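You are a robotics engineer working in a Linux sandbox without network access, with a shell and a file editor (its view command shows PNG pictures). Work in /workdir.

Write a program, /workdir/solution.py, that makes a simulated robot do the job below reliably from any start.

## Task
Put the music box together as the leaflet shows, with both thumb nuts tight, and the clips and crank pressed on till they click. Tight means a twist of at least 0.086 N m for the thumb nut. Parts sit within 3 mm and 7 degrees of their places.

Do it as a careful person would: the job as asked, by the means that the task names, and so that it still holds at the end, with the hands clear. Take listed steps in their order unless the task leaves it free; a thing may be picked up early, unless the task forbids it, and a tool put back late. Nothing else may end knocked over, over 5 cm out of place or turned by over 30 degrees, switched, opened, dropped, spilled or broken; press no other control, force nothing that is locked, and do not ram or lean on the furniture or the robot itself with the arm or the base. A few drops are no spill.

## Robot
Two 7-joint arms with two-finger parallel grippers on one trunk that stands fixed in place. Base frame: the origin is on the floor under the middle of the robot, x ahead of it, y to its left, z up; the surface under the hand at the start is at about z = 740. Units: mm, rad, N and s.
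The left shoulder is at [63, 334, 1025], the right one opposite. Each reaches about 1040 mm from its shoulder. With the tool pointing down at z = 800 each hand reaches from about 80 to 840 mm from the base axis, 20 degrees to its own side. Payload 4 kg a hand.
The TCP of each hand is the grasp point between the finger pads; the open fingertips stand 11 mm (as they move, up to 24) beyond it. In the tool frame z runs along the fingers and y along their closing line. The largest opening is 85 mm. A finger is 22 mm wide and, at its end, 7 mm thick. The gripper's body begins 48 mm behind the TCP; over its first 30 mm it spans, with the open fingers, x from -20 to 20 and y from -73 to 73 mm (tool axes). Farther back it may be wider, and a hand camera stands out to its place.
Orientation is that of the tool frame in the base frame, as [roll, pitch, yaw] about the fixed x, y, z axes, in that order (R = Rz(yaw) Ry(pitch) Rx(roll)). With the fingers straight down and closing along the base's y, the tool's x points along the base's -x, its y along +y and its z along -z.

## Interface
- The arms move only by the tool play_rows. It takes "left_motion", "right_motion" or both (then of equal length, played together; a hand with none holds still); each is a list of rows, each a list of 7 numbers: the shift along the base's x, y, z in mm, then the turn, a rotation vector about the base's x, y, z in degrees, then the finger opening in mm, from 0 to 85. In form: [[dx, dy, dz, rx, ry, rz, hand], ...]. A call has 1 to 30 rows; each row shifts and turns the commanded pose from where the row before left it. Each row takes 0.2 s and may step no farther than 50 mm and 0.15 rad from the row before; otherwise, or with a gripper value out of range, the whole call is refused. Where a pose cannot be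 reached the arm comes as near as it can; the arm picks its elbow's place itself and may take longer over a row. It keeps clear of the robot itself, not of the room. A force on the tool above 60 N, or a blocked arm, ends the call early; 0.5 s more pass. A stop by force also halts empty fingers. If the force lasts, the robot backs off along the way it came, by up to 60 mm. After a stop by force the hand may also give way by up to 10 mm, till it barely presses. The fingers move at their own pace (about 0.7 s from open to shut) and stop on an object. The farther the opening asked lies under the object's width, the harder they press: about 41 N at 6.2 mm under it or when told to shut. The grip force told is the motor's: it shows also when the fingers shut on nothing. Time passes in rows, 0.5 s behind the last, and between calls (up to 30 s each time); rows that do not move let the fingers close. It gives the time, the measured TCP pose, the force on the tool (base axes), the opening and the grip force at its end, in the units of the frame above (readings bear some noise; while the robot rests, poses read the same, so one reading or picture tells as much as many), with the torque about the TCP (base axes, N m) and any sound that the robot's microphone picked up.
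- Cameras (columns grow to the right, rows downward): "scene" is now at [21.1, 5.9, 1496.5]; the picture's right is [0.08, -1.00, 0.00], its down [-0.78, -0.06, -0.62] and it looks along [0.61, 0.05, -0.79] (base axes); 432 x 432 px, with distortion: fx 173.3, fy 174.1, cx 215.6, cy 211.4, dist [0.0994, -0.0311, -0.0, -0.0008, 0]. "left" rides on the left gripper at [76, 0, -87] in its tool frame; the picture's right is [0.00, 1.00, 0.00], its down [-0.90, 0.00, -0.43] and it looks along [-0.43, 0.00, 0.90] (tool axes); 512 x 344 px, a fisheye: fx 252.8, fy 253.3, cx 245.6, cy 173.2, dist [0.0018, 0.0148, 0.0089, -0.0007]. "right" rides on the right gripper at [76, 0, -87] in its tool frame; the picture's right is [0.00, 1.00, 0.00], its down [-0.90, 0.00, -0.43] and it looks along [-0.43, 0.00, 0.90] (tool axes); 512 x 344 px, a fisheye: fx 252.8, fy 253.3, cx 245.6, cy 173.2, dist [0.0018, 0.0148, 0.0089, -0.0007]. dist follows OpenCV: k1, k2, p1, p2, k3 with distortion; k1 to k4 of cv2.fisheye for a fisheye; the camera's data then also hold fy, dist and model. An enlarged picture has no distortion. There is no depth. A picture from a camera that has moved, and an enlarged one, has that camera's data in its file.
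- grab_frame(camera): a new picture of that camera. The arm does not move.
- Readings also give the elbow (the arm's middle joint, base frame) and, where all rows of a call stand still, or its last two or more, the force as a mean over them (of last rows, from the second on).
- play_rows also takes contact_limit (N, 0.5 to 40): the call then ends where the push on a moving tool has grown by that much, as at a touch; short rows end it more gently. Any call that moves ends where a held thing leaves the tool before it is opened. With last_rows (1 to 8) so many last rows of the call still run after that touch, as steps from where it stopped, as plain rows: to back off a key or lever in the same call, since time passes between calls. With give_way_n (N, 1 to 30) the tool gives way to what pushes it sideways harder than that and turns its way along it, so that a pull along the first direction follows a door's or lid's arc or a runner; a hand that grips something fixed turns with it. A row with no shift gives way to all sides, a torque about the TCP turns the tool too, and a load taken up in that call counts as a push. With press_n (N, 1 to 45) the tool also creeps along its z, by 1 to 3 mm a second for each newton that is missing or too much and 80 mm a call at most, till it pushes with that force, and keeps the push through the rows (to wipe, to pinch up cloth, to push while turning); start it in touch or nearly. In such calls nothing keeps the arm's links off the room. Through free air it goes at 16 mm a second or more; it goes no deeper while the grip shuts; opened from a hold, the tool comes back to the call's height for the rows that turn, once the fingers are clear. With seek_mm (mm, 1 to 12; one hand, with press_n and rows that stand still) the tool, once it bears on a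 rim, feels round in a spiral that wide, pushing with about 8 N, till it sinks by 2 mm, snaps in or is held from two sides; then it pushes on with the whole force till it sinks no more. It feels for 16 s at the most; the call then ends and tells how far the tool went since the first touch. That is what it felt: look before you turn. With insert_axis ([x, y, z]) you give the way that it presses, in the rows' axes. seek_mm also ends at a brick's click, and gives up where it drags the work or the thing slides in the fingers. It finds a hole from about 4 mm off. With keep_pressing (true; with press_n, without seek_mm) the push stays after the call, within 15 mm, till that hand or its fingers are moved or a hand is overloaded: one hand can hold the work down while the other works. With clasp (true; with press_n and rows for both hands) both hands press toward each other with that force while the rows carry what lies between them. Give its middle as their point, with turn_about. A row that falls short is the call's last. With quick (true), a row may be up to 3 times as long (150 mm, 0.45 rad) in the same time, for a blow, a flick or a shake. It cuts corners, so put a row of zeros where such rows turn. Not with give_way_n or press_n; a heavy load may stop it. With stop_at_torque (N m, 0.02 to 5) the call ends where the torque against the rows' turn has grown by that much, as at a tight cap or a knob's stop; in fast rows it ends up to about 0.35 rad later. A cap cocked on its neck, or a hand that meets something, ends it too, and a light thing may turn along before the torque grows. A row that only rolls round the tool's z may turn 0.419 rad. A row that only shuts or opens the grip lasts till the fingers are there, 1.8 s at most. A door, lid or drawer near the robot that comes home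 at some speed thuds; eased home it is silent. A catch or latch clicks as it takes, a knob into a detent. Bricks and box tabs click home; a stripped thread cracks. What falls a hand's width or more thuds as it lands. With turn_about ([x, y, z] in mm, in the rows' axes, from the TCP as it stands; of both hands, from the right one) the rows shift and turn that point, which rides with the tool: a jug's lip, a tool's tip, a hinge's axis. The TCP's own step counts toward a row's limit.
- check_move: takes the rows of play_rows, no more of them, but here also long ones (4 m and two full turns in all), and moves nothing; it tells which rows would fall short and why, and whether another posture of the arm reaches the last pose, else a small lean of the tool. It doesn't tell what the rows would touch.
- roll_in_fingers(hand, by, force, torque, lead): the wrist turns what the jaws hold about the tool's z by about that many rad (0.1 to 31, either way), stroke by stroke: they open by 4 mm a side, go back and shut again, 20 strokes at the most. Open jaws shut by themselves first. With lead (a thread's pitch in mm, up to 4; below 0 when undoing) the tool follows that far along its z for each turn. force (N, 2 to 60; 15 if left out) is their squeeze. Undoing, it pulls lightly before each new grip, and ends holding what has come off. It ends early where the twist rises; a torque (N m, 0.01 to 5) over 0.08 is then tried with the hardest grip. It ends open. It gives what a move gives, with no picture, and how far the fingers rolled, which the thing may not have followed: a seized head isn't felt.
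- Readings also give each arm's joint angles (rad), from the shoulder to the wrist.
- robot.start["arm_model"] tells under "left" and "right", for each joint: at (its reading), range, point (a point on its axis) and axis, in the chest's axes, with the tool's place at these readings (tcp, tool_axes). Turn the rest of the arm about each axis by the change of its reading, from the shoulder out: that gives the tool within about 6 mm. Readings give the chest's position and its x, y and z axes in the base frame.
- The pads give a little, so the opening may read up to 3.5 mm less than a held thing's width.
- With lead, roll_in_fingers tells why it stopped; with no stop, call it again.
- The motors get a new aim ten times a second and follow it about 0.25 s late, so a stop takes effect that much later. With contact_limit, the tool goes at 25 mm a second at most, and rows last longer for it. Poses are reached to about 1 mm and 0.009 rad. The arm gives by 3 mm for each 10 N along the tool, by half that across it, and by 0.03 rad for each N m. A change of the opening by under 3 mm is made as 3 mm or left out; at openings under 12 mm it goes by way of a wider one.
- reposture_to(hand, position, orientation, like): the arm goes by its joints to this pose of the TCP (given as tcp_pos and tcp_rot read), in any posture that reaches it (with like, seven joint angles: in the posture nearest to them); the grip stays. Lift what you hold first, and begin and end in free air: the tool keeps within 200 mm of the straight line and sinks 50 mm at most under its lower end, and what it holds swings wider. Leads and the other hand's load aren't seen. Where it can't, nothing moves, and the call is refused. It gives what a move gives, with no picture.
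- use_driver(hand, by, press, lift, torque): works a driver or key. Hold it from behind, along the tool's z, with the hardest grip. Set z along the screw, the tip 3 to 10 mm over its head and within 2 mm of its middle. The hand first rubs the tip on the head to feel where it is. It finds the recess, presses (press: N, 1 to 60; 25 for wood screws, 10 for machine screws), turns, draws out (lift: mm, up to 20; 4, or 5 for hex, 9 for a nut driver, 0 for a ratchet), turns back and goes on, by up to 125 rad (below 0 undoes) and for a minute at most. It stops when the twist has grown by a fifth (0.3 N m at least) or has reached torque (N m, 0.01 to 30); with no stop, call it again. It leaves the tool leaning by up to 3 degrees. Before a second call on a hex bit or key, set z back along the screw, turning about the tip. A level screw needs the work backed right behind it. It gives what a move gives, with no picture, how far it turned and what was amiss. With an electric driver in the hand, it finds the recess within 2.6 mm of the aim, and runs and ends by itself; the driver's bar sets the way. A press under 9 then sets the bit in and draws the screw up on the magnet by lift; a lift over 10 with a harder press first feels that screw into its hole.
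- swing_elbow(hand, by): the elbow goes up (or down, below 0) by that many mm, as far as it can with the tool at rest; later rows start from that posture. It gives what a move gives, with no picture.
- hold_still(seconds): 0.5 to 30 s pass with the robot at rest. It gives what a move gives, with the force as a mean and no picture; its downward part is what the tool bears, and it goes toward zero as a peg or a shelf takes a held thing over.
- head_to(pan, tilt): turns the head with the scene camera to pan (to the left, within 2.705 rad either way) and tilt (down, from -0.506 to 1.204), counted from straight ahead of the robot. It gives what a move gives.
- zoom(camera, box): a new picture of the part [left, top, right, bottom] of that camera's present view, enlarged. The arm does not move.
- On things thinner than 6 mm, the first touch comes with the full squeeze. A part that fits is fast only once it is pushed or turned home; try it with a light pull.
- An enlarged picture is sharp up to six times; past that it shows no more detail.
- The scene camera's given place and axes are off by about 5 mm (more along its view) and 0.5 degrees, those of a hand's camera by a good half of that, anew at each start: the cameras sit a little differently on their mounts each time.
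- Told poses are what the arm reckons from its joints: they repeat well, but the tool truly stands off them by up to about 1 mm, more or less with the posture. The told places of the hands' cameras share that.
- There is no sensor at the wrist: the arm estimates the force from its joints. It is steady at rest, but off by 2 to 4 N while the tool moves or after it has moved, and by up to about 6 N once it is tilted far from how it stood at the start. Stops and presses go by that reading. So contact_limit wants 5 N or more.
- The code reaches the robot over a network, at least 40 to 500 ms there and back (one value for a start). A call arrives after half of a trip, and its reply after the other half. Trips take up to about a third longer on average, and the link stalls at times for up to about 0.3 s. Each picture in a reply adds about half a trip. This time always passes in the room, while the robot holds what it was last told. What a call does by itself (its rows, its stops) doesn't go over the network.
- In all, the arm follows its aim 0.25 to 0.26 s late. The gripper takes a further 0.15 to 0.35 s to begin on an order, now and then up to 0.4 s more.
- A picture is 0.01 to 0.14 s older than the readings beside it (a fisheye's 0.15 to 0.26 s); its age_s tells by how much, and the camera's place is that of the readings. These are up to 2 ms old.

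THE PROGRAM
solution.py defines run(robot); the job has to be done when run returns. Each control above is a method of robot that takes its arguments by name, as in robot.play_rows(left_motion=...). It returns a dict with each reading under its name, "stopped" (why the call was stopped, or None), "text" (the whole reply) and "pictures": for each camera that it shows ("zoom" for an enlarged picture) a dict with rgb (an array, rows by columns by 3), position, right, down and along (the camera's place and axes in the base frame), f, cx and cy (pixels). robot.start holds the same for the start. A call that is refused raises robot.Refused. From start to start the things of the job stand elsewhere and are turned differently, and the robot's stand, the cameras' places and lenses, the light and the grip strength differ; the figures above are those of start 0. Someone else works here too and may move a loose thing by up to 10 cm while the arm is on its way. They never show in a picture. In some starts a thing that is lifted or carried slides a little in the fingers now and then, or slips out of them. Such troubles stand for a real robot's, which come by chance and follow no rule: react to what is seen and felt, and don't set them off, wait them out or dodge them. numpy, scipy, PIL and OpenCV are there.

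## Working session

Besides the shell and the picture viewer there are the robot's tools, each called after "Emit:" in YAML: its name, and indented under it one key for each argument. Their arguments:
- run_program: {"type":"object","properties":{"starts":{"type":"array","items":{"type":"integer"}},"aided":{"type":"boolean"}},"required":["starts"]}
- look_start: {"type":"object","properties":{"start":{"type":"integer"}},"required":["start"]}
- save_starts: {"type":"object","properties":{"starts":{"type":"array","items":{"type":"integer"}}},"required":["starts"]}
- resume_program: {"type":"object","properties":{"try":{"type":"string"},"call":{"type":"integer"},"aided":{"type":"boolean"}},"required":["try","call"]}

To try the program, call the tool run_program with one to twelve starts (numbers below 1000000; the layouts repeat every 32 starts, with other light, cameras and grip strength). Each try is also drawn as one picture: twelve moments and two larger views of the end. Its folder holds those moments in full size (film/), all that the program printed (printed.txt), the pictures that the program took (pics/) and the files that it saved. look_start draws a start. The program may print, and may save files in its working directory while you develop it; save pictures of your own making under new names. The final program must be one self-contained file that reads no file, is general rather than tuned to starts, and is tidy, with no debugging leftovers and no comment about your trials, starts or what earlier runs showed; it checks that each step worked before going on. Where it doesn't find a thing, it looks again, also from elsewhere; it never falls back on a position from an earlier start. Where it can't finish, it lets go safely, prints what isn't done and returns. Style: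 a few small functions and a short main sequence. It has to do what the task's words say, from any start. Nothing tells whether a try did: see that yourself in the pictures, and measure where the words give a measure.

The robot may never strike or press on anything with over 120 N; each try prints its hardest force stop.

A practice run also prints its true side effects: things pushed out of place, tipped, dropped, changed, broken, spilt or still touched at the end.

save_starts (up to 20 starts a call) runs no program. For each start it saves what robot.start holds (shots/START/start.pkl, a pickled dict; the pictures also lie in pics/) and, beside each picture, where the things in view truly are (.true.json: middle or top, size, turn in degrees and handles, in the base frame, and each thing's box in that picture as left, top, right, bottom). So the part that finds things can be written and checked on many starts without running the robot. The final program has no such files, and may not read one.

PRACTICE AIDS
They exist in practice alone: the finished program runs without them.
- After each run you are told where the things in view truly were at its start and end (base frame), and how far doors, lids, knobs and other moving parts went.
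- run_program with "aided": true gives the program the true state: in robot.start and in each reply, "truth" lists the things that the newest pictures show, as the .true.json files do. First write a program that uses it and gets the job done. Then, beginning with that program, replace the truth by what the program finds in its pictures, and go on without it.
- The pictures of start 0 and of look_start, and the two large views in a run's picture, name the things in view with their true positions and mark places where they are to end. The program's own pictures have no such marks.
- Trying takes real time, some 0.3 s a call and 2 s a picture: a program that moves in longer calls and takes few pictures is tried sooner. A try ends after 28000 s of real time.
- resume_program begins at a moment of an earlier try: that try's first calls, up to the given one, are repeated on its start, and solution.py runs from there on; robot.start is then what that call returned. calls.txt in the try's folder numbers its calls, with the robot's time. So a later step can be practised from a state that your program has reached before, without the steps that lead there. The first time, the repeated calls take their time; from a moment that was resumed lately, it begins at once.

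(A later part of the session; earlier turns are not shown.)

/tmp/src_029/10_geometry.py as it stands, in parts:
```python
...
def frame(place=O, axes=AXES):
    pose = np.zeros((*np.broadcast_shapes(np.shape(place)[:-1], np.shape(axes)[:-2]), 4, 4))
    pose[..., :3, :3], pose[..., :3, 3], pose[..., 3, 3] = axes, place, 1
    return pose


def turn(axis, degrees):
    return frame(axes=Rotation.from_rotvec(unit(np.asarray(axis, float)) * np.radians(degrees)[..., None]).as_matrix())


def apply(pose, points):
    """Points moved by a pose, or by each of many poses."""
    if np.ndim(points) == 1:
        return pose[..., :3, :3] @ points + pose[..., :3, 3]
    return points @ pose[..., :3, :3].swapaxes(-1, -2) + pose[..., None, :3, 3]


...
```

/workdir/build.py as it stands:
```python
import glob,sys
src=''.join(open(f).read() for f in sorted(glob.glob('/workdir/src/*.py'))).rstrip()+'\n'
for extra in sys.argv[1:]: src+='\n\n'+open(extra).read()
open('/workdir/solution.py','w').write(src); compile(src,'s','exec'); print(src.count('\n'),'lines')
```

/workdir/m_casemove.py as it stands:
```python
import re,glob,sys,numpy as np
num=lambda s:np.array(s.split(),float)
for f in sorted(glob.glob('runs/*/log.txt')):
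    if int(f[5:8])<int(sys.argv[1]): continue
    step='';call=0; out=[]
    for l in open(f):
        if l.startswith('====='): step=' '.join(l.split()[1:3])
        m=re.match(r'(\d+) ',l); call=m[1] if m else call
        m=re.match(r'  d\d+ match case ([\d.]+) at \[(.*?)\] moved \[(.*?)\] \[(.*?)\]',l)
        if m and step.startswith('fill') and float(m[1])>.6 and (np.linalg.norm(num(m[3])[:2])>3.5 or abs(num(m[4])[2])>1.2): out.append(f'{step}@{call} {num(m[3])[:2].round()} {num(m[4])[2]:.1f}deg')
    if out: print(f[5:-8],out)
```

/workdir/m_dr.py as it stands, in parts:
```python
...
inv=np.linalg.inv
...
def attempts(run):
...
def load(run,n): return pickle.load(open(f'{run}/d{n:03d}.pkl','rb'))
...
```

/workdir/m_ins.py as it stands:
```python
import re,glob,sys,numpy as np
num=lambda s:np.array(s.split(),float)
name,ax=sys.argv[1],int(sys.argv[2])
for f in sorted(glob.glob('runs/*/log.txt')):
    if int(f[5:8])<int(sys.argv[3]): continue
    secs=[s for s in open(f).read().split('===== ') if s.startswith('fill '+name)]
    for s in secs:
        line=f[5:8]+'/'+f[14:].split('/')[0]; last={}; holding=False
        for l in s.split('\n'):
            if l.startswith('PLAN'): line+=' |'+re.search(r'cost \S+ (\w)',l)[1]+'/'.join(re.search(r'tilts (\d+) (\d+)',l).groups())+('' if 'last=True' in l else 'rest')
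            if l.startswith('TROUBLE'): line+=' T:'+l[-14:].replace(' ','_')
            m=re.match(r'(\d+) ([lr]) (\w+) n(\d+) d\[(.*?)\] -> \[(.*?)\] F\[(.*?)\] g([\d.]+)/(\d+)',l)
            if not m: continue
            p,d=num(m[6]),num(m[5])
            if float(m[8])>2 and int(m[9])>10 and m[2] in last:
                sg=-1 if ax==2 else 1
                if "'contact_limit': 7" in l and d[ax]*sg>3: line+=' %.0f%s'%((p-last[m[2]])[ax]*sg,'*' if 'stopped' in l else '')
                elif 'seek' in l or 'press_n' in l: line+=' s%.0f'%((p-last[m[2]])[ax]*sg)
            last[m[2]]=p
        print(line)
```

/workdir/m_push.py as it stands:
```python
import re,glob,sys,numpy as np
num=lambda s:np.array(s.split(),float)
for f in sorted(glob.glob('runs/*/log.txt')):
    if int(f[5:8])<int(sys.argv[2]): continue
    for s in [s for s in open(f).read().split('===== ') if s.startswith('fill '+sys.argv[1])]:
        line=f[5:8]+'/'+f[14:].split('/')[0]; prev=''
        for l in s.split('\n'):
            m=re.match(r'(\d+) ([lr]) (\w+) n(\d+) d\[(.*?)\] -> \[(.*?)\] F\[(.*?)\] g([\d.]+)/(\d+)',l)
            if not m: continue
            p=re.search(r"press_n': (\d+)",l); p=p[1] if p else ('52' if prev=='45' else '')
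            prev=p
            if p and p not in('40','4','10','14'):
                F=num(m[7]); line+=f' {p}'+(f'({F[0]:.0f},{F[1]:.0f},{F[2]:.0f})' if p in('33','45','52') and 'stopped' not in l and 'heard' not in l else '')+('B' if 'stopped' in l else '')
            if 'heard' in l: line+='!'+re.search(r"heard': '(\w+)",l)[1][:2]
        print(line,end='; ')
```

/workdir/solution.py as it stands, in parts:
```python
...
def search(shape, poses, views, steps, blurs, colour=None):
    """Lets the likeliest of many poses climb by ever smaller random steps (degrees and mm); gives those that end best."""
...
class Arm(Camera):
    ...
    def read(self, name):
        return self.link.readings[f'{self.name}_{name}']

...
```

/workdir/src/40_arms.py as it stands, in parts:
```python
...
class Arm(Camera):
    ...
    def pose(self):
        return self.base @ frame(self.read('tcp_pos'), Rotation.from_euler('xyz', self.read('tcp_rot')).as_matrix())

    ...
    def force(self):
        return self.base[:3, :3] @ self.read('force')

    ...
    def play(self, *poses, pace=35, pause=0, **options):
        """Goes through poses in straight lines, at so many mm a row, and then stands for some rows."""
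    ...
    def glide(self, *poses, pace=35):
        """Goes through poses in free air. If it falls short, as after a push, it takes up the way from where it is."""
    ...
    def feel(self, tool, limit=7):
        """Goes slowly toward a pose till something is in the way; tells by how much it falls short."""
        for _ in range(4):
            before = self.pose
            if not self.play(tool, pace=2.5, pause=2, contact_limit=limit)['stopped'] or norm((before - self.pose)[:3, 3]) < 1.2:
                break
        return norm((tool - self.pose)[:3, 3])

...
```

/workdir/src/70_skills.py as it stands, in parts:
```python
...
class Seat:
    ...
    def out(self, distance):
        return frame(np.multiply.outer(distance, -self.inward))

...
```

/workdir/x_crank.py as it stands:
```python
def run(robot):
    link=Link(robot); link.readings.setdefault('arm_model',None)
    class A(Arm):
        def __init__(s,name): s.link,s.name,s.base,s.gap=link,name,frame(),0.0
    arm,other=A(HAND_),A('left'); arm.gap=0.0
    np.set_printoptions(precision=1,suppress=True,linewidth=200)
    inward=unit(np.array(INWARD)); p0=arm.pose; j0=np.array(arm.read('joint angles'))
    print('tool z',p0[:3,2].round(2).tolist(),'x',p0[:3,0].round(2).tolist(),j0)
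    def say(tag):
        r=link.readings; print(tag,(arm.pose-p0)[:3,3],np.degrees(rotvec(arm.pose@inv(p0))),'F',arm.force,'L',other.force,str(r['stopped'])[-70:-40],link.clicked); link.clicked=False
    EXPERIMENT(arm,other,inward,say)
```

Emit:
run_program:
  starts: [85,86,87,88,89,90,92,93,94,95,96,97]

```text
start 85: the program ran to its end; ended at 1452 s after 505 calls; force stops 0; side effects: none; picture: runs/042_start85/film.png
truly, at the start (base frame, mm): pin cylinder middle [729.0, 258.0, 772.0], turned 2.0 degrees; comb block middle [799.0, 336.0, 756.0], turned 31.0 degrees; steel comb middle [549.0, 160.0, 759.0], turned -88.0 degrees; flywheel middle [636.0, -192.0, 767.0], turned -2.0 degrees; trinket drawer middle [662.0, -375.0, 761.0], turned 1.0 degrees; clear cover middle [810.0, -381.0, 787.0], turned 96.0 degrees; bearing clip middle [510.0, 67.0, 754.0], turned -52.0 degrees; bearing clip middle [822.0, 97.0, 748.0], turned -13.0 degrees; thumb nut middle [631.0, 95.0, 755.0], turned -14.0 degrees; thumb nut middle [557.0, -106.0, 755.0], turned -163.0 degrees; crank middle [546.0, -378.0, 763.0], turned -79.0 degrees; music box work board middle [640.0, -47.0, 758.0], turned -88.0 degrees; music box case middle [685.0, -45.0, 789.0], turned -88.0 degrees
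truly, at the end (base frame, mm): pin cylinder middle [707.0, -79.0, 818.0], turned 2.0 degrees; comb block middle [654.0, -55.0, 804.0], turned 92.0 degrees; steel comb middle [665.0, -55.0, 817.0], turned -88.0 degrees; flywheel middle [659.0, 21.0, 813.0], turned -63.0 degrees; trinket drawer middle [644.0, -48.0, 769.0], turned -88.0 degrees; clear cover middle [688.0, -46.0, 828.0], turned -88.0 degrees; bearing clip middle [704.0, 4.0, 825.0], turned 91.0 degrees; bearing clip middle [708.0, -108.0, 825.0], turned 92.0 degrees; thumb nut middle [655.0, -80.0, 827.0], turned -21.0 degrees; thumb nut middle [653.0, -32.0, 827.0], turned -106.0 degrees; crank middle [710.0, -178.0, 806.0], turned 2.0 degrees
The music box is put together.

start 86: the program ran to its end; ended at 1397 s after 471 calls; force stops 0; side effects: none; picture: runs/042_start86/film.png
truly, at the start (base frame, mm): pin cylinder middle [749.0, 177.0, 772.0], turned -4.0 degrees; comb block middle [758.0, 45.0, 758.0], turned -169.0 degrees; steel comb middle [559.0, 99.0, 759.0], turned -94.0 degrees; flywheel middle [507.0, -194.0, 767.0], turned 135.0 degrees; trinket drawer middle [503.0, -483.0, 766.0], turned -77.0 degrees; clear cover middle [678.0, -476.0, 789.0], turned 68.0 degrees; bearing clip middle [559.0, 30.0, 754.0], turned -45.0 degrees; bearing clip middle [630.0, 99.0, 754.0], turned 128.0 degrees; thumb nut middle [643.0, 314.0, 751.0], turned 151.0 degrees; thumb nut middle [476.0, -9.0, 755.0], turned 5.0 degrees; crank middle [560.0, -365.0, 763.0], turned -177.0 degrees; music box work board middle [627.0, -116.0, 758.0], turned -94.0 degrees; music box case middle [672.0, -119.0, 789.0], turned -94.0 degrees
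truly, at the end (base frame, mm): pin cylinder middle [689.0, -155.0, 818.0], turned 176.0 degrees; comb block middle [638.0, -126.0, 804.0], turned -94.0 degrees; steel comb middle [650.0, -126.0, 817.0], turned -93.0 degrees; flywheel middle [652.0, -50.0, 813.0], turned 134.0 degrees; trinket drawer middle [629.0, -118.0, 769.0], turned -95.0 degrees; clear cover middle [673.0, -121.0, 828.0], turned -95.0 degrees; bearing clip middle [686.0, -184.0, 825.0], turned -94.0 degrees; bearing clip middle [695.0, -72.0, 825.0], turned 85.0 degrees; thumb nut middle [637.0, -150.0, 827.0], turned -78.0 degrees; thumb nut middle [640.0, -102.0, 827.0], turned 37.0 degrees; crank middle [681.0, -254.0, 806.0], turned -4.0 degrees
The music box is put together.

start 87: the program ran to its end; ended at 1654 s after 518 calls; force stops 0; side effects: none; picture: runs/042_start87/film.png
truly, at the start (base frame, mm): pin cylinder middle [766.0, 300.0, 772.0], turned -6.0 degrees; comb block middle [514.0, 313.0, 758.0], turned 59.0 degrees; steel comb middle [574.0, 229.0, 759.0], turned -96.0 degrees; flywheel middle [554.0, 90.0, 767.0], turned 85.0 degrees; trinket drawer middle [534.0, -351.0, 767.0], turned -84.0 degrees; clear cover middle [682.0, -378.0, 789.0], turned 79.0 degrees; bearing clip middle [674.0, 452.0, 748.0], turned 97.0 degrees; bearing clip middle [727.0, 139.0, 754.0], turned -137.0 degrees; thumb nut middle [580.0, 137.0, 755.0], turned 111.0 degrees; thumb nut middle [496.0, 106.0, 755.0], turned -10.0 degrees; crank middle [561.0, -268.0, 763.0], turned 149.0 degrees; music box work board middle [635.0, 11.0, 758.0], turned -96.0 degrees; music box case middle [680.0, 6.0, 789.0], turned -96.0 degrees
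truly, at the end (base frame, mm): pin cylinder middle [701.0, -25.0, 818.0], turned 174.0 degrees; comb block middle [653.0, 4.0, 804.0], turned 85.0 degrees; steel comb middle [663.0, 4.0, 817.0], turned -95.0 degrees; flywheel middle [667.0, 80.0, 813.0], turned 86.0 degrees; trinket drawer middle [643.0, 13.0, 769.0], turned -95.0 degrees; clear cover middle [687.0, 9.0, 828.0], turned -95.0 degrees; bearing clip middle [699.0, -54.0, 825.0], turned -96.0 degrees; bearing clip middle [709.0, 58.0, 825.0], turned 84.0 degrees; thumb nut middle [655.0, 28.0, 827.0], turned 173.0 degrees; thumb nut middle [650.0, -19.0, 827.0], turned -26.0 degrees; crank middle [692.0, -124.0, 806.0], turned -6.0 degrees
The music box is put together.

start 88: the program ran to its end; ended at 1817 s after 673 calls; force stops 0; side effects: none; picture: runs/042_start88/film.png
truly, at the start (base frame, mm): pin cylinder middle [806.0, 178.0, 772.0], turned -2.0 degrees; comb block middle [529.0, -161.0, 758.0], turned -136.0 degrees; steel comb middle [619.0, 94.0, 759.0], turned -92.0 degrees; flywheel middle [552.0, -244.0, 767.0], turned 10.0 degrees; trinket drawer middle [589.0, -486.0, 766.0], turned -175.0 degrees; clear cover middle [765.0, -500.0, 789.0], turned -143.0 degrees; bearing clip middle [678.0, 72.0, 754.0], turned 149.0 degrees; bearing clip middle [607.0, 171.0, 754.0], turned -42.0 degrees; thumb nut middle [540.0, 277.0, 751.0], turned 86.0 degrees; thumb nut middle [722.0, 314.0, 750.0], turned 5.0 degrees; crank middle [611.0, -364.0, 763.0], turned -150.0 degrees
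truly, at the end (base frame, mm): pin cylinder middle [757.0, -156.0, 818.0], turned 177.0 degrees; comb block middle [707.0, -129.0, 804.0], turned -93.0 degrees; steel comb middle [718.0, -129.0, 817.0], turned -92.0 degrees; flywheel middle [718.0, -52.0, 813.0], turned -81.0 degrees; trinket drawer middle [697.0, -120.0, 769.0], turned -93.0 degrees; clear cover middle [740.0, -122.0, 828.0], turned -93.0 degrees; bearing clip middle [756.0, -185.0, 825.0], turned -90.0 degrees; bearing clip middle [761.0, -73.0, 825.0], turned 87.0 degrees; thumb nut middle [707.0, -105.0, 827.0], turned 27.0 degrees; thumb nut middle [705.0, -153.0, 827.0], turned -175.0 degrees; crank middle [753.0, -255.0, 806.0], turned -3.0 degrees
(faked)
Trying again: the fingers do not get down round the bearing clip.
Trying again: faked.
Trying again: the comb block is no longer where it was.
Trying again: the trinket drawer does not go in.
(faked)
Trying again: the fingers do not get down round the crank.
The music box is put together.

start 89: the program ran to its end; ended at 1605 s after 561 calls; force stops 0; side effects: none; picture: runs/042_start89/film.png
truly, at the start (base frame, mm): pin cylinder middle [742.0, 308.0, 772.0], turned 6.0 degrees; comb block middle [561.0, 353.0, 758.0], turned 111.0 degrees; steel comb middle [569.0, 199.0, 759.0], turned -85.0 degrees; flywheel middle [515.0, -198.0, 759.0], turned 18.0 degrees; trinket drawer middle [655.0, -407.0, 764.0], turned 56.0 degrees; clear cover middle [839.0, -333.0, 789.0], turned -14.0 degrees; bearing clip middle [628.0, 130.0, 754.0], turned -104.0 degrees; bearing clip middle [647.0, 215.0, 754.0], turned 61.0 degrees; thumb nut middle [527.0, 279.0, 755.0], turned 22.0 degrees; thumb nut middle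 [493.0, 373.0, 755.0], turned -125.0 degrees; crank middle [571.0, -276.0, 763.0], turned 2.0 degrees; music box work board middle [672.0, -2.0, 758.0], turned -85.0 degrees; music box case middle [717.0, 2.0, 789.0], turned -85.0 degrees
truly, at the end (base frame, mm): pin cylinder middle [740.0, -30.0, 818.0], turned 5.0 degrees; comb block middle [686.0, -10.0, 804.0], turned -85.0 degrees; steel comb middle [697.0, -9.0, 817.0], turned -85.0 degrees; flywheel middle [687.0, 68.0, 813.0], turned -43.0 degrees; trinket drawer middle [675.0, -2.0, 769.0], turned -85.0 degrees; clear cover middle [718.0, 1.0, 828.0], turned -85.0 degrees; bearing clip middle [742.0, -59.0, 825.0], turned 94.0 degrees; bearing clip middle [733.0, 53.0, 825.0], turned 95.0 degrees; thumb nut middle [684.0, 14.0, 827.0], turned 76.0 degrees; thumb nut middle [688.0, -34.0, 827.0], turned -80.0 degrees; crank middle [750.0, -129.0, 806.0], turned 5.0 degrees
Trying again: the steel comb does not sit right.
Trying again: the steel comb does not sit right.
Trying again: no hand can get at the steel comb as it lies.
The music box is put together.

start 90: the program ran to its end; ended at 1503 s after 478 calls; force stops 0; side effects: none; picture: runs/042_start90/film.png
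truly, at the start (base frame, mm): pin cylinder middle [627.0, 415.0, 772.0], turned 4.0 degrees; comb block middle [430.0, 450.0, 758.0], turned 40.0 degrees; steel comb middle [451.0, 310.0, 759.0], turned -86.0 degrees; flywheel middle [477.0, -129.0, 767.0], turned -172.0 degrees; trinket drawer middle [485.0, -293.0, 764.0], turned -165.0 degrees; clear cover middle [609.0, -207.0, 789.0], turned 90.0 degrees; bearing clip middle [571.0, 476.0, 754.0], turned -91.0 degrees; bearing clip middle [687.0, 327.0, 754.0], turned -5.0 degrees; thumb nut middle [433.0, 185.0, 755.0], turned 23.0 degrees; thumb nut middle [630.0, 250.0, 755.0], turned -79.0 degrees; crank middle [508.0, -178.0, 763.0], turned 125.0 degrees; music box case middle [595.0, 110.0, 789.0], turned -86.0 degrees; music box work board middle [550.0, 107.0, 758.0], turned -86.0 degrees
truly, at the end (base frame, mm): pin cylinder middle [619.0, 78.0, 818.0], turned 5.0 degrees; comb block middle [565.0, 99.0, 804.0], turned 94.0 degrees; steel comb middle [576.0, 100.0, 817.0], turned -86.0 degrees; flywheel middle [568.0, 176.0, 813.0], turned -172.0 degrees; trinket drawer middle [554.0, 106.0, 769.0], turned -86.0 degrees; clear cover middle [598.0, 109.0, 828.0], turned -86.0 degrees; bearing clip middle [613.0, 160.0, 825.0], turned 94.0 degrees; bearing clip middle [620.0, 49.0, 825.0], turned -86.0 degrees; thumb nut middle [566.0, 75.0, 827.0], turned 73.0 degrees; thumb nut middle [563.0, 123.0, 827.0], turned 178.0 degrees; crank middle [626.0, -21.0, 806.0], turned 4.0 degrees
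The music box is put together.

start 92: the program ran to its end; ended at 1927 s after 668 calls; force stops 0; side effects: none; picture: runs/042_start92/film.png
truly, at the start (base frame, mm): pin cylinder middle [681.0, 276.0, 772.0], turned 1.0 degrees; comb block middle [483.0, 64.0, 758.0], turned 45.0 degrees; steel comb middle [500.0, 181.0, 759.0], turned -89.0 degrees; flywheel middle [457.0, -182.0, 767.0], turned -122.0 degrees; trinket drawer middle [521.0, -437.0, 761.0], turned -180.0 degrees; clear cover middle [676.0, -418.0, 788.0], turned 180.0 degrees; bearing clip middle [736.0, 224.0, 754.0], turned -34.0 degrees; bearing clip middle [446.0, 283.0, 754.0], turned -23.0 degrees; thumb nut middle [733.0, 123.0, 755.0], turned 106.0 degrees; thumb nut middle [448.0, 130.0, 755.0], turned 63.0 degrees; crank middle [490.0, -335.0, 763.0], turned 121.0 degrees; music box work board middle [587.0, -27.0, 758.0], turned -89.0 degrees; music box case middle [632.0, -26.0, 789.0], turned -89.0 degrees
truly, at the end (base frame, mm): pin cylinder middle [657.0, -64.0, 818.0], turned 0.0 degrees; comb block middle [605.0, -40.0, 804.0], turned 91.0 degrees; steel comb middle [617.0, -39.0, 817.0], turned -90.0 degrees; flywheel middle [614.0, 37.0, 813.0], turned -33.0 degrees; trinket drawer middle [595.0, -31.0, 769.0], turned -90.0 degrees; clear cover middle [640.0, -31.0, 828.0], turned -90.0 degrees; bearing clip middle [657.0, -93.0, 825.0], turned -91.0 degrees; bearing clip middle [658.0, 19.0, 825.0], turned 90.0 degrees; thumb nut middle [605.0, -63.0, 827.0], turned -106.0 degrees; thumb nut middle [605.0, -15.0, 827.0], turned 56.0 degrees; crank middle [657.0, -164.0, 806.0], turned 0.0 degrees
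Trying again: the trinket drawer does not go in.
Trying again: the trinket drawer does not go in.
The music box is put together.

start 93: the program ran to its end; ended at 1461 s after 497 calls; force stops 0; side effects: none; picture: runs/042_start93/film.png
truly, at the start (base frame, mm): pin cylinder middle [751.0, 319.0, 772.0], turned -2.0 degrees; comb block middle [555.0, 103.0, 758.0], turned 27.0 degrees; steel comb middle [564.0, 235.0, 759.0], turned -92.0 degrees; flywheel middle [472.0, -356.0, 767.0], turned 86.0 degrees; trinket drawer middle [567.0, -383.0, 763.0], turned 27.0 degrees; clear cover middle [736.0, -302.0, 789.0], turned 84.0 degrees; bearing clip middle [491.0, 224.0, 754.0], turned -85.0 degrees; bearing clip middle [801.0, 106.0, 754.0], turned -81.0 degrees; thumb nut middle [528.0, 348.0, 755.0], turned 62.0 degrees; thumb nut middle [558.0, 427.0, 755.0], turned -118.0 degrees; crank middle [514.0, -239.0, 763.0], turned 11.0 degrees; music box work board middle [639.0, 22.0, 758.0], turned -92.0 degrees; music box case middle [684.0, 20.0, 789.0], turned -92.0 degrees
truly, at the end (base frame, mm): pin cylinder middle [704.0, -15.0, 818.0], turned -2.0 degrees; comb block middle [654.0, 13.0, 804.0], turned 87.0 degrees; steel comb middle [664.0, 12.0, 817.0], turned -93.0 degrees; flywheel middle [665.0, 89.0, 813.0], turned 41.0 degrees; trinket drawer middle [643.0, 21.0, 769.0], turned -93.0 degrees; clear cover middle [688.0, 19.0, 828.0], turned -93.0 degrees; bearing clip middle [708.0, 68.0, 825.0], turned 87.0 degrees; bearing clip middle [703.0, -44.0, 825.0], turned -93.0 degrees; thumb nut middle [652.0, -12.0, 827.0], turned 48.0 degrees; thumb nut middle [654.0, 36.0, 827.0], turned -120.0 degrees;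 crank middle [699.0, -114.0, 806.0], turned -3.0 degrees
The music box is put together.

start 94: the program ran to its end; ended at 2527 s after 807 calls; force stops 0; side effects: none; picture: runs/042_start94/film.png
truly, at the start (base frame, mm): pin cylinder middle [720.0, 158.0, 772.0], turned -2.0 degrees; comb block middle [507.0, -113.0, 758.0], turned -35.0 degrees; steel comb middle [533.0, 74.0, 759.0], turned -92.0 degrees; flywheel middle [424.0, -447.0, 759.0], turned 76.0 degrees; trinket drawer middle [525.0, -464.0, 766.0], turned 91.0 degrees; clear cover middle [660.0, -510.0, 789.0], turned -91.0 degrees; bearing clip middle [468.0, 262.0, 754.0], turned -150.0 degrees; bearing clip middle [588.0, 267.0, 754.0], turned 27.0 degrees; thumb nut middle [674.0, 249.0, 755.0], turned 134.0 degrees; thumb nut middle [467.0, 81.0, 755.0], turned 124.0 degrees; crank middle [765.0, -427.0, 751.0], turned -18.0 degrees; music box case middle [653.0, -141.0, 789.0], turned -92.0 degrees; music box work board middle [608.0, -139.0, 758.0], turned -92.0 degrees
truly, at the end (base frame, mm): pin cylinder middle [674.0, -173.0, 818.0], turned -2.0 degrees; comb block middle [623.0, -145.0, 804.0], turned -92.0 degrees; steel comb middle [634.0, -146.0, 817.0], turned -92.0 degrees; flywheel middle [634.0, -69.0, 813.0], turned -119.0 degrees; trinket drawer middle [613.0, -137.0, 769.0], turned -92.0 degrees; clear cover middle [657.0, -140.0, 828.0], turned -92.0 degrees; bearing clip middle [677.0, -90.0, 825.0], turned -92.0 degrees; bearing clip middle [673.0, -202.0, 825.0], turned -92.0 degrees; thumb nut middle [622.0, -170.0, 827.0], turned 94.0 degrees; thumb nut middle [624.0, -122.0, 827.0], turned 71.0 degrees; crank middle [670.0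, -272.0, 806.0], turned -2.0 degrees
(faked)
Trying again: the fingers do not get down round the bearing clip.
Trying again: the left arm was stopped in row 11 (left hand): the held thing left the tool; the commanded pose is now the measured one.
Trying again: the bearing clip is no longer where it was.
Trying again: the right arm was stopped in row 12 (right hand): the held thing left the tool; the commanded pose is now the measured one.
Trying again: faked.
Trying again: the right arm was stopped in row 10 (right hand): the held thing left the tool; the commanded pose is now the measured one.
(faked)
Trying again: the fingers do not get down round the crank.
Trying again: the left arm was stopped in row 29 (left hand): the held thing left the tool; the commanded pose is now the measured one.
Trying again: the crank sits badly in the fingers.
Trying again: the right arm was stopped in row 6 (right hand): the held thing left the tool; the commanded pose is now the measured one.
The music box is put together.

start 95: the program ran to its end; ended at 1428 s after 448 calls; force stops 0; side effects: none; picture: runs/042_start95/film.png
truly, at the start (base frame, mm): pin cylinder middle [623.0, 228.0, 772.0], turned 1.0 degrees; comb block middle [413.0, 18.0, 758.0], turned -134.0 degrees; steel comb middle [440.0, 135.0, 759.0], turned -90.0 degrees; flywheel middle [394.0, -303.0, 767.0], turned -133.0 degrees; trinket drawer middle [438.0, -443.0, 766.0], turned 11.0 degrees; clear cover middle [603.0, -394.0, 789.0], turned -5.0 degrees; bearing clip middle [554.0, 151.0, 754.0], turned -103.0 degrees; bearing clip middle [681.0, -1.0, 754.0], turned -175.0 degrees; thumb nut middle [392.0, 327.0, 755.0], turned 168.0 degrees; thumb nut middle [351.0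, -52.0, 748.0], turned -134.0 degrees; crank middle [481.0, -336.0, 763.0], turned 36.0 degrees; music box case middle [571.0, -74.0, 789.0], turned -90.0 degrees; music box work board middle [526.0, -74.0, 758.0], turned -90.0 degrees
truly, at the end (base frame, mm): pin cylinder middle [592.0, -106.0, 818.0], turned 1.0 degrees; comb block middle [541.0, -82.0, 804.0], turned 91.0 degrees; steel comb middle [551.0, -82.0, 817.0], turned -89.0 degrees; flywheel middle [547.0, -5.0, 813.0], turned 153.0 degrees; trinket drawer middle [530.0, -75.0, 769.0], turned -89.0 degrees; clear cover middle [575.0, -74.0, 828.0], turned -89.0 degrees; bearing clip middle [591.0, -23.0, 825.0], turned 91.0 degrees; bearing clip middle [593.0, -135.0, 825.0], turned -89.0 degrees; thumb nut middle [541.0, -106.0, 827.0], turned 174.0 degrees; thumb nut middle [540.0, -58.0, 827.0], turned -111.0 degrees; crank middle [593.0, -206.0, 806.0], turned 1.0 degrees
The music box is put together.

start 96: the program ran to its end; ended at 2027 s after 658 calls; force stops 0; side effects: none; picture: runs/042_start96/film.png
truly, at the start (base frame, mm): pin cylinder middle [675.0, 388.0, 772.0], turned 5.0 degrees; comb block middle [500.0, 132.0, 758.0], turned 115.0 degrees; steel comb middle [500.0, 282.0, 759.0], turned -85.0 degrees; flywheel middle [460.0, -65.0, 767.0], turned -6.0 degrees; trinket drawer middle [503.0, -315.0, 764.0], turned -47.0 degrees; clear cover middle [715.0, -190.0, 789.0], turned 52.0 degrees; bearing clip middle [758.0, 312.0, 746.0], turned 167.0 degrees; bearing clip middle [499.0, 397.0, 754.0], turned 124.0 degrees; thumb nut middle [523.0, 479.0, 755.0], turned 147.0 degrees; thumb nut middle [426.0, 167.0, 752.0], turned -135.0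 degrees; crank middle [581.0, -188.0, 763.0], turned 55.0 degrees; music box work board middle [600.0, 79.0, 758.0], turned -85.0 degrees; music box case middle [645.0, 83.0, 789.0], turned -85.0 degrees
truly, at the end (base frame, mm): pin cylinder middle [670.0, 51.0, 818.0], turned 5.0 degrees; comb block middle [616.0, 72.0, 804.0], turned 94.0 degrees; steel comb middle [627.0, 73.0, 817.0], turned -86.0 degrees; flywheel middle [619.0, 149.0, 813.0], turned 68.0 degrees; trinket drawer middle [605.0, 80.0, 769.0], turned -86.0 degrees; clear cover middle [650.0, 83.0, 828.0], turned -86.0 degrees; bearing clip middle [672.0, 22.0, 825.0], turned -86.0 degrees; bearing clip middle [664.0, 134.0, 825.0], turned 94.0 degrees; thumb nut middle [614.0, 96.0, 827.0], turned -4.0 degrees; thumb nut middle [618.0, 48.0, 827.0], turned 144.0 degrees; crank middle [678.0, -48.0, 806.0], turned 4.0 degrees
(faked)
Trying again: the fingers do not get down round the bearing clip.
Trying again: the fingers missed the bearing clip.
Trying again: faked.
(faked)
Trying again: the fingers do not get down round the crank.
The music box is put together.

start 97: the program ran to its end; ended at 1521 s after 557 calls; force stops 0; side effects: none; picture: runs/042_start97/film.png
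truly, at the start (base frame, mm): pin cylinder middle [670.0, 202.0, 772.0], turned 0.0 degrees; comb block middle [473.0, 290.0, 758.0], turned 126.0 degrees; steel comb middle [487.0, 110.0, 759.0], turned -90.0 degrees; flywheel middle [496.0, -252.0, 767.0], turned -117.0 degrees; trinket drawer middle [478.0, -497.0, 764.0], turned 28.0 degrees; clear cover middle [664.0, -464.0, 789.0], turned 97.0 degrees; bearing clip middle [738.0, -5.0, 752.0], turned 0.0 degrees; bearing clip middle [540.0, 43.0, 754.0], turned 16.0 degrees; thumb nut middle [535.0, 236.0, 755.0], turned -146.0 degrees; thumb nut middle [594.0, 36.0, 755.0], turned 89.0 degrees; crank middle [564.0, -408.0, 763.0], turned 47.0 degrees; music box case middle [617.0, -99.0, 789.0], turned -90.0 degrees; music box work board middle [572.0, -100.0, 758.0], turned -90.0 degrees
truly, at the end (base frame, mm): pin cylinder middle [639.0, -135.0, 818.0], turned 1.0 degrees; comb block middle [586.0, -111.0, 804.0], turned -90.0 degrees; steel comb middle [597.0, -110.0, 817.0], turned -90.0 degrees; flywheel middle [593.0, -34.0, 813.0], turned 48.0 degrees; trinket drawer middle [576.0, -102.0, 769.0], turned -90.0 degrees; clear cover middle [620.0, -102.0, 828.0], turned -90.0 degrees; bearing clip middle [638.0, -164.0, 825.0], turned -90.0 degrees; bearing clip middle [638.0, -52.0, 825.0], turned 90.0 degrees; thumb nut middle [586.0, -135.0, 827.0], turned 55.0 degrees; thumb nut middle [586.0, -87.0, 827.0], turned 15.0 degrees; crank middle [640.0, -235.0, 806.0], turned 1.0 degrees
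Trying again: the trinket drawer does not go in.
The music box is put together.
```

```bash
cd /workdir && cp -r src keep/src_042 && python3 build.py && cp solution.py keep/solution_042_plain.py; python3 m_push.py crank 42; echo; python3 m_push.py bearing 42 | sed 's/042\///g'; echo; python3 m_ins.py steel 2 32 | grep "s[0-9-]\|T:" | tr '\n' ';'; echo; python3 m_casemove.py 42; python3 - <<'EOF'
import re
s=[s for s in open('runs/042_start89/log.txt').read().split('===== ') if s.startswith('fill steel')][0]
for l in s.split('\n'):
    if l.startswith(('PLAN','TROUBLE')) or 'seek' in l or re.search(r'd\[.* -1[34]\.\d* *\].*limit.: 7',l) or (' comb ' in l and re.search(r' (6|7)\d\.\d+ *\] moved',l)): print(re.sub(r' +',' ',l).replace(' match','').replace('moved','m')[:100])
EOF
```

```text
1869 lines
042/85 20!sn; 042/86 20 33!sn; 042/87 20 33(-10,-32,4) 45!sn; 042/88 20!sn; 042/89 20 33!sn; 042/90 20!sn; 042/92 20!sn; 042/93 20!sn; 042/94 20 33!sn; 042/95 20 33(-8,-34,6) 45!sn; 042/96 20 33(-7,-34,5) 45B 45(-6,-38,10) 52B 20 33!sn; 042/97 20!sn; 
85 16!sn; 85 16 24!sn; 86 16 24!sn; 86 16 24!sn; 87 16 24!sn; 87 16 24!sn; 88 16 24 20 33!sn; 88 16 24!sn; 89 16 24!sn; 89 16!sn; 90 16 24!sn; 90 16 24!sn; 92 16 24 20 33(-10,6,33) 45(-14,8,45) 45(-15,9,46) 52(-15,8,47)!sn; 92 16!sn; 93 16!sn; 93 16 24 20 33!sn; 94 16 24!sn; 94 16 24!sn; 95 16!sn; 95 16!sn; 96 16!sn; 96 16!sn; 97 16 24!sn; 97 16 24!sn; 
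032/61 |l1/0 4* s11;032/62 |r1/0 15 T:_not_sit_right |r4/0 15;042/86 |r1/0 4* s11;042/89 |r16/15 13 T:_not_sit_right |l19/30 14 T:_not_sit_right T:omb_as_it_lies |r17/15 16;042/92 |l1/0 4* s12;
042_start87 ['fill clear@499 [5. 3.] 1.3deg']
PLAN steel comb cost 1.02 right w70 last=True from [-129. 210. 11.] tilts 16 15 end [-33. -8. 71.] c
 d81 comb 0.80 at [-22.81 -7.11 72.22] m [-0.31 0.78 2.92] [ 0.33 8.91 -0.04]
 d83 comb 0.51 at [-22.1 -7.21 74.92] m [0.34 0.35 5.62] [-0.92 3.31 -0.29]
TROUBLE the steel comb does not sit right
 d85 recognise comb 0.69 at [-22.84 -7.96 72.37] m [-0.74 -0.74 -2.55] [1.18 7.81 0.21]
PLAN steel comb cost 1.15 left w70 last=True from [-23. -8. 72.] tilts 19 30 end [-34. -8. 71.] cpu 
 d86 comb 0.74 at [-22.83 -7.73 72.19] m [ 0.02 0.23 -0.17] [ 0.65 0.61 -0.06]
 d95 comb 0.69 at [-22.54 -9.15 70.91] m [-0.15 -0.57 1.94] [ 4.59 -0.26 0.46]
 d97 comb 0.77 at [-22.54 -7.57 71.23] m [-0.37 0.4 2.46] [ 4.9 -0.9 0.23]
TROUBLE the steel comb does not sit right
 d99 recognise comb 0.72 at [-23.04 -8.16 72.17] m [-0.5 -0.59 0.94] [-179.16 0.02 -8.73]
TROUBLE no hand can get at the steel comb as it lies
 d101 recognise comb 0.80 at [-22.99 -8.56 71.42] m [ 0.05 -0.41 -0.75] [179.52 -0.03 9.06]
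PLAN steel comb cost 2.13 right w70 last=True from [-23. -9. 71.] tilts 17 15 end [-33. -8. 71.] cpu
 d102 comb 0.84 at [-22.96 -7.2 72.72] m [0.03 1.36 1.3 ] [0.42 1.19 0.11]
 d111 comb 0.80 at [-23.15 -7.11 68.88] m [-0.32 0.09 -0.46] [0.55 0.34 0.03]
```

```bash
cd /workdir
python3 - <<'EOF'
from m_dr import *
run='runs/042_start92'; a=attempts(run)
s=[s for s in open(run+'/log.txt').read().split('===== ') if s.startswith('fill trinket')][0]
print([l[:100] for l in s.split('\n') if "'contact_limit': 7" in l and re.search(r'd\[ ?3[0-9]',l)][0])
d=load(run,a[0][0]['drawer']); g=inv(d['pose'])@d['views'][0]['tool']
c=load(run,a[0][0]['case'])['pose']
print(g.round(2).tolist())
open('x_g.py','w').write('GRASP=np.array(%r)\n'%g.tolist())
EOF
python3 m_dr.py 042_start92 | awk '{$1=$1};1' | cut -c1-32 | tr '\n' ';'; grep -n "^COMB" -A6 src/20_parts.py
cat > x_e5.py <<'EOF'
INWARD=(1,0,0); HAND_='right'
def EXPERIMENT(arm,other,inward,say):
    D0=arm.pose@inv(GRASP); corner=np.array([66,27,22.])
    def at(shift,share=0): return D0@frame(corner+shift)@turn(Z,-4*share)@turn(Y,7*share)@frame(-corner)@GRASP
    def where(): return (apply(inv(D0)@arm.pose@inv(GRASP),corner)-corner).round(1).tolist()
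    for off in ((0,0,0),(0,1,1),(0,-1,-1),(0,1,-1),(0,-1,1),(0,0,0)):
        off=np.array(off,float); out=[off[1:]]
        arm.glide(at(off-2*(Y+Z),1),pace=8)
        arm.feel(at(off-2*(Y+Z)+7*X,1)); out.append(where()); x=where()[0]-0.3
        arm.play(at(off+2*(Y+Z)+x*X,1),pace=1,pause=1); out+=[where(),arm.force.round()]
        arm.play(*(at(off+2*(Y+Z)+x*X,s) for s in (.75,.5,.25,0)),pace=1,pause=1); out+=[where(),arm.force.round()]
        arm.play(frame(5*D0[:3,0])@arm.pose,pace=1,pause=1,contact_limit=12); out+=[where()]
        arm.feel(frame(20*D0[:3,0])@arm.pose,10); out+=[where(),arm.force.round()]
        print(*out)
        arm.play(frame(-(where()[0]+3)*D0[:3,0])@arm.pose,pace=4,pause=1)
EOF
python3 build.py x_crank.py x_g.py x_e5.py
```

```text
373 r play n22 d[39.    0.41  0.  ] -> [-121.97   -0.14   33.15] F[-2.3  0.7  1.5] g54.1/34 dj0.01 {
[[1.0, 0.0, 0.0, 12.97], [0.0, -1.0, -0.0, 0.09], [0.0, 0.0, -1.0, 23.65], [0.0, 0.0, 0.0, 1.0]]
runs/042_start92 ---;r tip [-2.9 -1.6 -0.3] rot [-0.6;r tip [-3.7 -1.6 -1.1] rot [-0. ;r tip [-3.1 -0.4 0.9] rot [-0.5 ;r tip [-3.1 -1.3 -1.8] rot [-0.4;r tip [-4.6 0.3 -0.4] rot [-0.1 ;r tip [-2.6 -1.4 1.1] rot [-0.2 ;r tip [-2.9 -2.4 -1.8] rot [-0.7;r tip [-3.3 1. 1.4] rot [-0.3 -0;r tip [-3.3 -0. -1.9] rot [-0.2 ;runs/042_start92 ---;r tip [-1.9 -0.2 0.9] rot [ 0. 0;r tip [-3.4 -1.2 -0.5] rot [-0.4;r tip [-2.7 -1.1 0.9] rot [-0.3 ;r tip [-2.9 -0.2 -2.1] rot [-0.3;r tip [-2.8 0.2 0.1] rot [-0.3 0;r tip [-3.4 -1.2 1.3] rot [-0.1 ;r tip [-3.4 -2.2 -1.7] rot [-0.2;r tip [-2.8 -0.6 0.9] rot [-0.4 ;r tip [-2.9 0.9 -2. ] rot [-0.4 ;runs/042_start92 ---;r OK tip [-3.1 0.7 0.4] rot [-0.;79:COMB = Kind('steel comb', Shape([
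80-    Box((-11, -35, 0), (10.8, 35, 6), 'steel', 0.5), Box((10.8, -33.7, 3.2), (33.3, 33.7, 5), 'steel'),
81-    *(Hole((0, y, z), side, 3.6) for y in (-24, 24) for z, side in ((0, -Z), (6, Z)))], 2),
82-    'steel', spins(1), [Z, X], [-Z], [((0, 0, 4.3), [Y, -Y], 70), *(((0, y, 3), [Z, -Z], 6) for y in (-24, 0, 24))])
83-NUT = Kind('thumb nut', Shape([
84-    rod(O, 2, -7.5, 7.5, 11.05, 'brass', 1.55), *(Hole(7.5 * side, side, 3.35) for side in (Z, -Z))], 1.2),
85-    'brass', flipped(spins(18)), [Z], [X, unit(Z + 0.6 * X)], [(O, [Y], 22), (O, [Z], 15)], Z)
1902 lines
```

Emit:
resume_program:
  try: "042_start92"
  call: 372

```text
start 92: the program ran to its end; ended at 1413 s after 43 calls; force stops 0; side effects: music clip2 is still touched; music drawer is still touched; picture: runs/043_start92/film.png
truly, at the start (base frame, mm): pin cylinder middle [681.0, 276.0, 772.0], turned 1.0 degrees; comb block middle [483.0, 64.0, 758.0], turned 45.0 degrees; steel comb middle [500.0, 181.0, 759.0], turned -89.0 degrees; flywheel middle [457.0, -182.0, 767.0], turned -122.0 degrees; trinket drawer middle [521.0, -437.0, 761.0], turned -180.0 degrees; clear cover middle [676.0, -418.0, 788.0], turned 180.0 degrees; bearing clip middle [736.0, 224.0, 754.0], turned -34.0 degrees; bearing clip middle [446.0, 283.0, 754.0], turned -23.0 degrees; thumb nut middle [733.0, 123.0, 755.0], turned 106.0 degrees; thumb nut middle [448.0, 130.0, 755.0], turned 63.0 degrees; crank middle [490.0, -335.0, 763.0], turned 121.0 degrees; music box work board middle [587.0, -27.0, 758.0], turned -89.0 degrees; music box case middle [632.0, -26.0, 789.0], turned -89.0 degrees
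truly, at the end (base frame, mm): pin cylinder middle [653.0, -61.0, 818.0], turned 1.0 degrees; comb block middle [601.0, -37.0, 804.0], turned 91.0 degrees; steel comb middle [612.0, -36.0, 817.0], turned -90.0 degrees; flywheel middle [608.0, 40.0, 813.0], turned -33.0 degrees; trinket drawer middle [516.0, -28.0, 771.0], turned -89.0 degrees; clear cover middle [679.0, -421.0, 788.0], turned 180.0 degrees; bearing clip middle [653.0, -90.0, 825.0], turned -91.0 degrees; bearing clip middle [652.0, 22.0, 825.0], turned 90.0 degrees; thumb nut middle [601.0, -61.0, 827.0], turned -106.0 degrees; thumb nut middle [601.0, -13.0, 827.0], turned 57.0 degrees; crank middle [491.0, -336.0, 763.0], turned 121.0 degrees; music box work board middle [589.0, -28.0, 758.0], turned -89.0 degrees; music box case middle [635.0, -28.0, 789.0], turned -90.0 degrees; music box leaflet middle [942.0, 41.0, 873.0], turned -109.0 degrees
tool z [0.01, -0.01, -1.0] x [1.0, 0.01, 0.01] [ 0.6  0.8  0.   1.5  0.   0.8 -0.6]
[0. 0.] [5.7, -2.0, -1.8] [5.9, 1.6, 1.0] [-0. -2. -1.] [5.0, 1.3, 1.1] [-2. -1. -3.] [10.1, 1.7, 1.1] [30.2, 1.6, 0.6] [-3. -0. -4.]
[1. 1.] [6.6, -1.5, -0.5] [7.8, 1.4, 1.2] [-1. -3. -1.] [5.9, 1.8, 2.0] [-1. -4. -4.] [10.2, 1.6, 1.7] [28.8, 1.6, 1.0] [-3. -4. -4.]
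[-1. -1.] [6.5, -2.8, -3.1] [7.1, 0.7, 2.0] [-1. -1.  1.] [4.2, 1.2, 0.1] [-3.  1. -0.] [4.3, 1.3, -0.2] [4.6, 1.3, -0.0] [-3.  0.  1.]
[ 1. -1.] [6.8, -1.2, -3.1] [6.7, 1.5, 0.5] [-0. -4. -0.] [4.8, 1.5, 0.5] [-5. -5.  2.] [4.9, 1.6, 0.3] [5.1, 1.6, -0.2] [-2. -3.  2.]
[-1.  1.] [7.4, -3.4, -1.5] [6.2, 0.9, 2.7] [-1. -0. -0.] [6.9, 1.3, 2.7] [-2.  2. -4.] [12.0, 0.9, 2.5] [32.0, 1.2, 1.7] [-3.  1. -4.]
[0. 0.] [7.0, -1.9, -1.9] [6.2, 1.5, 2.2] [-1. -2.  1.] [5.4, 1.4, 1.8] [-2. -2.  3.] [5.7, 1.4, 1.6] [24.8, 1.6, 1.7] [-2. -3. -3.]
```

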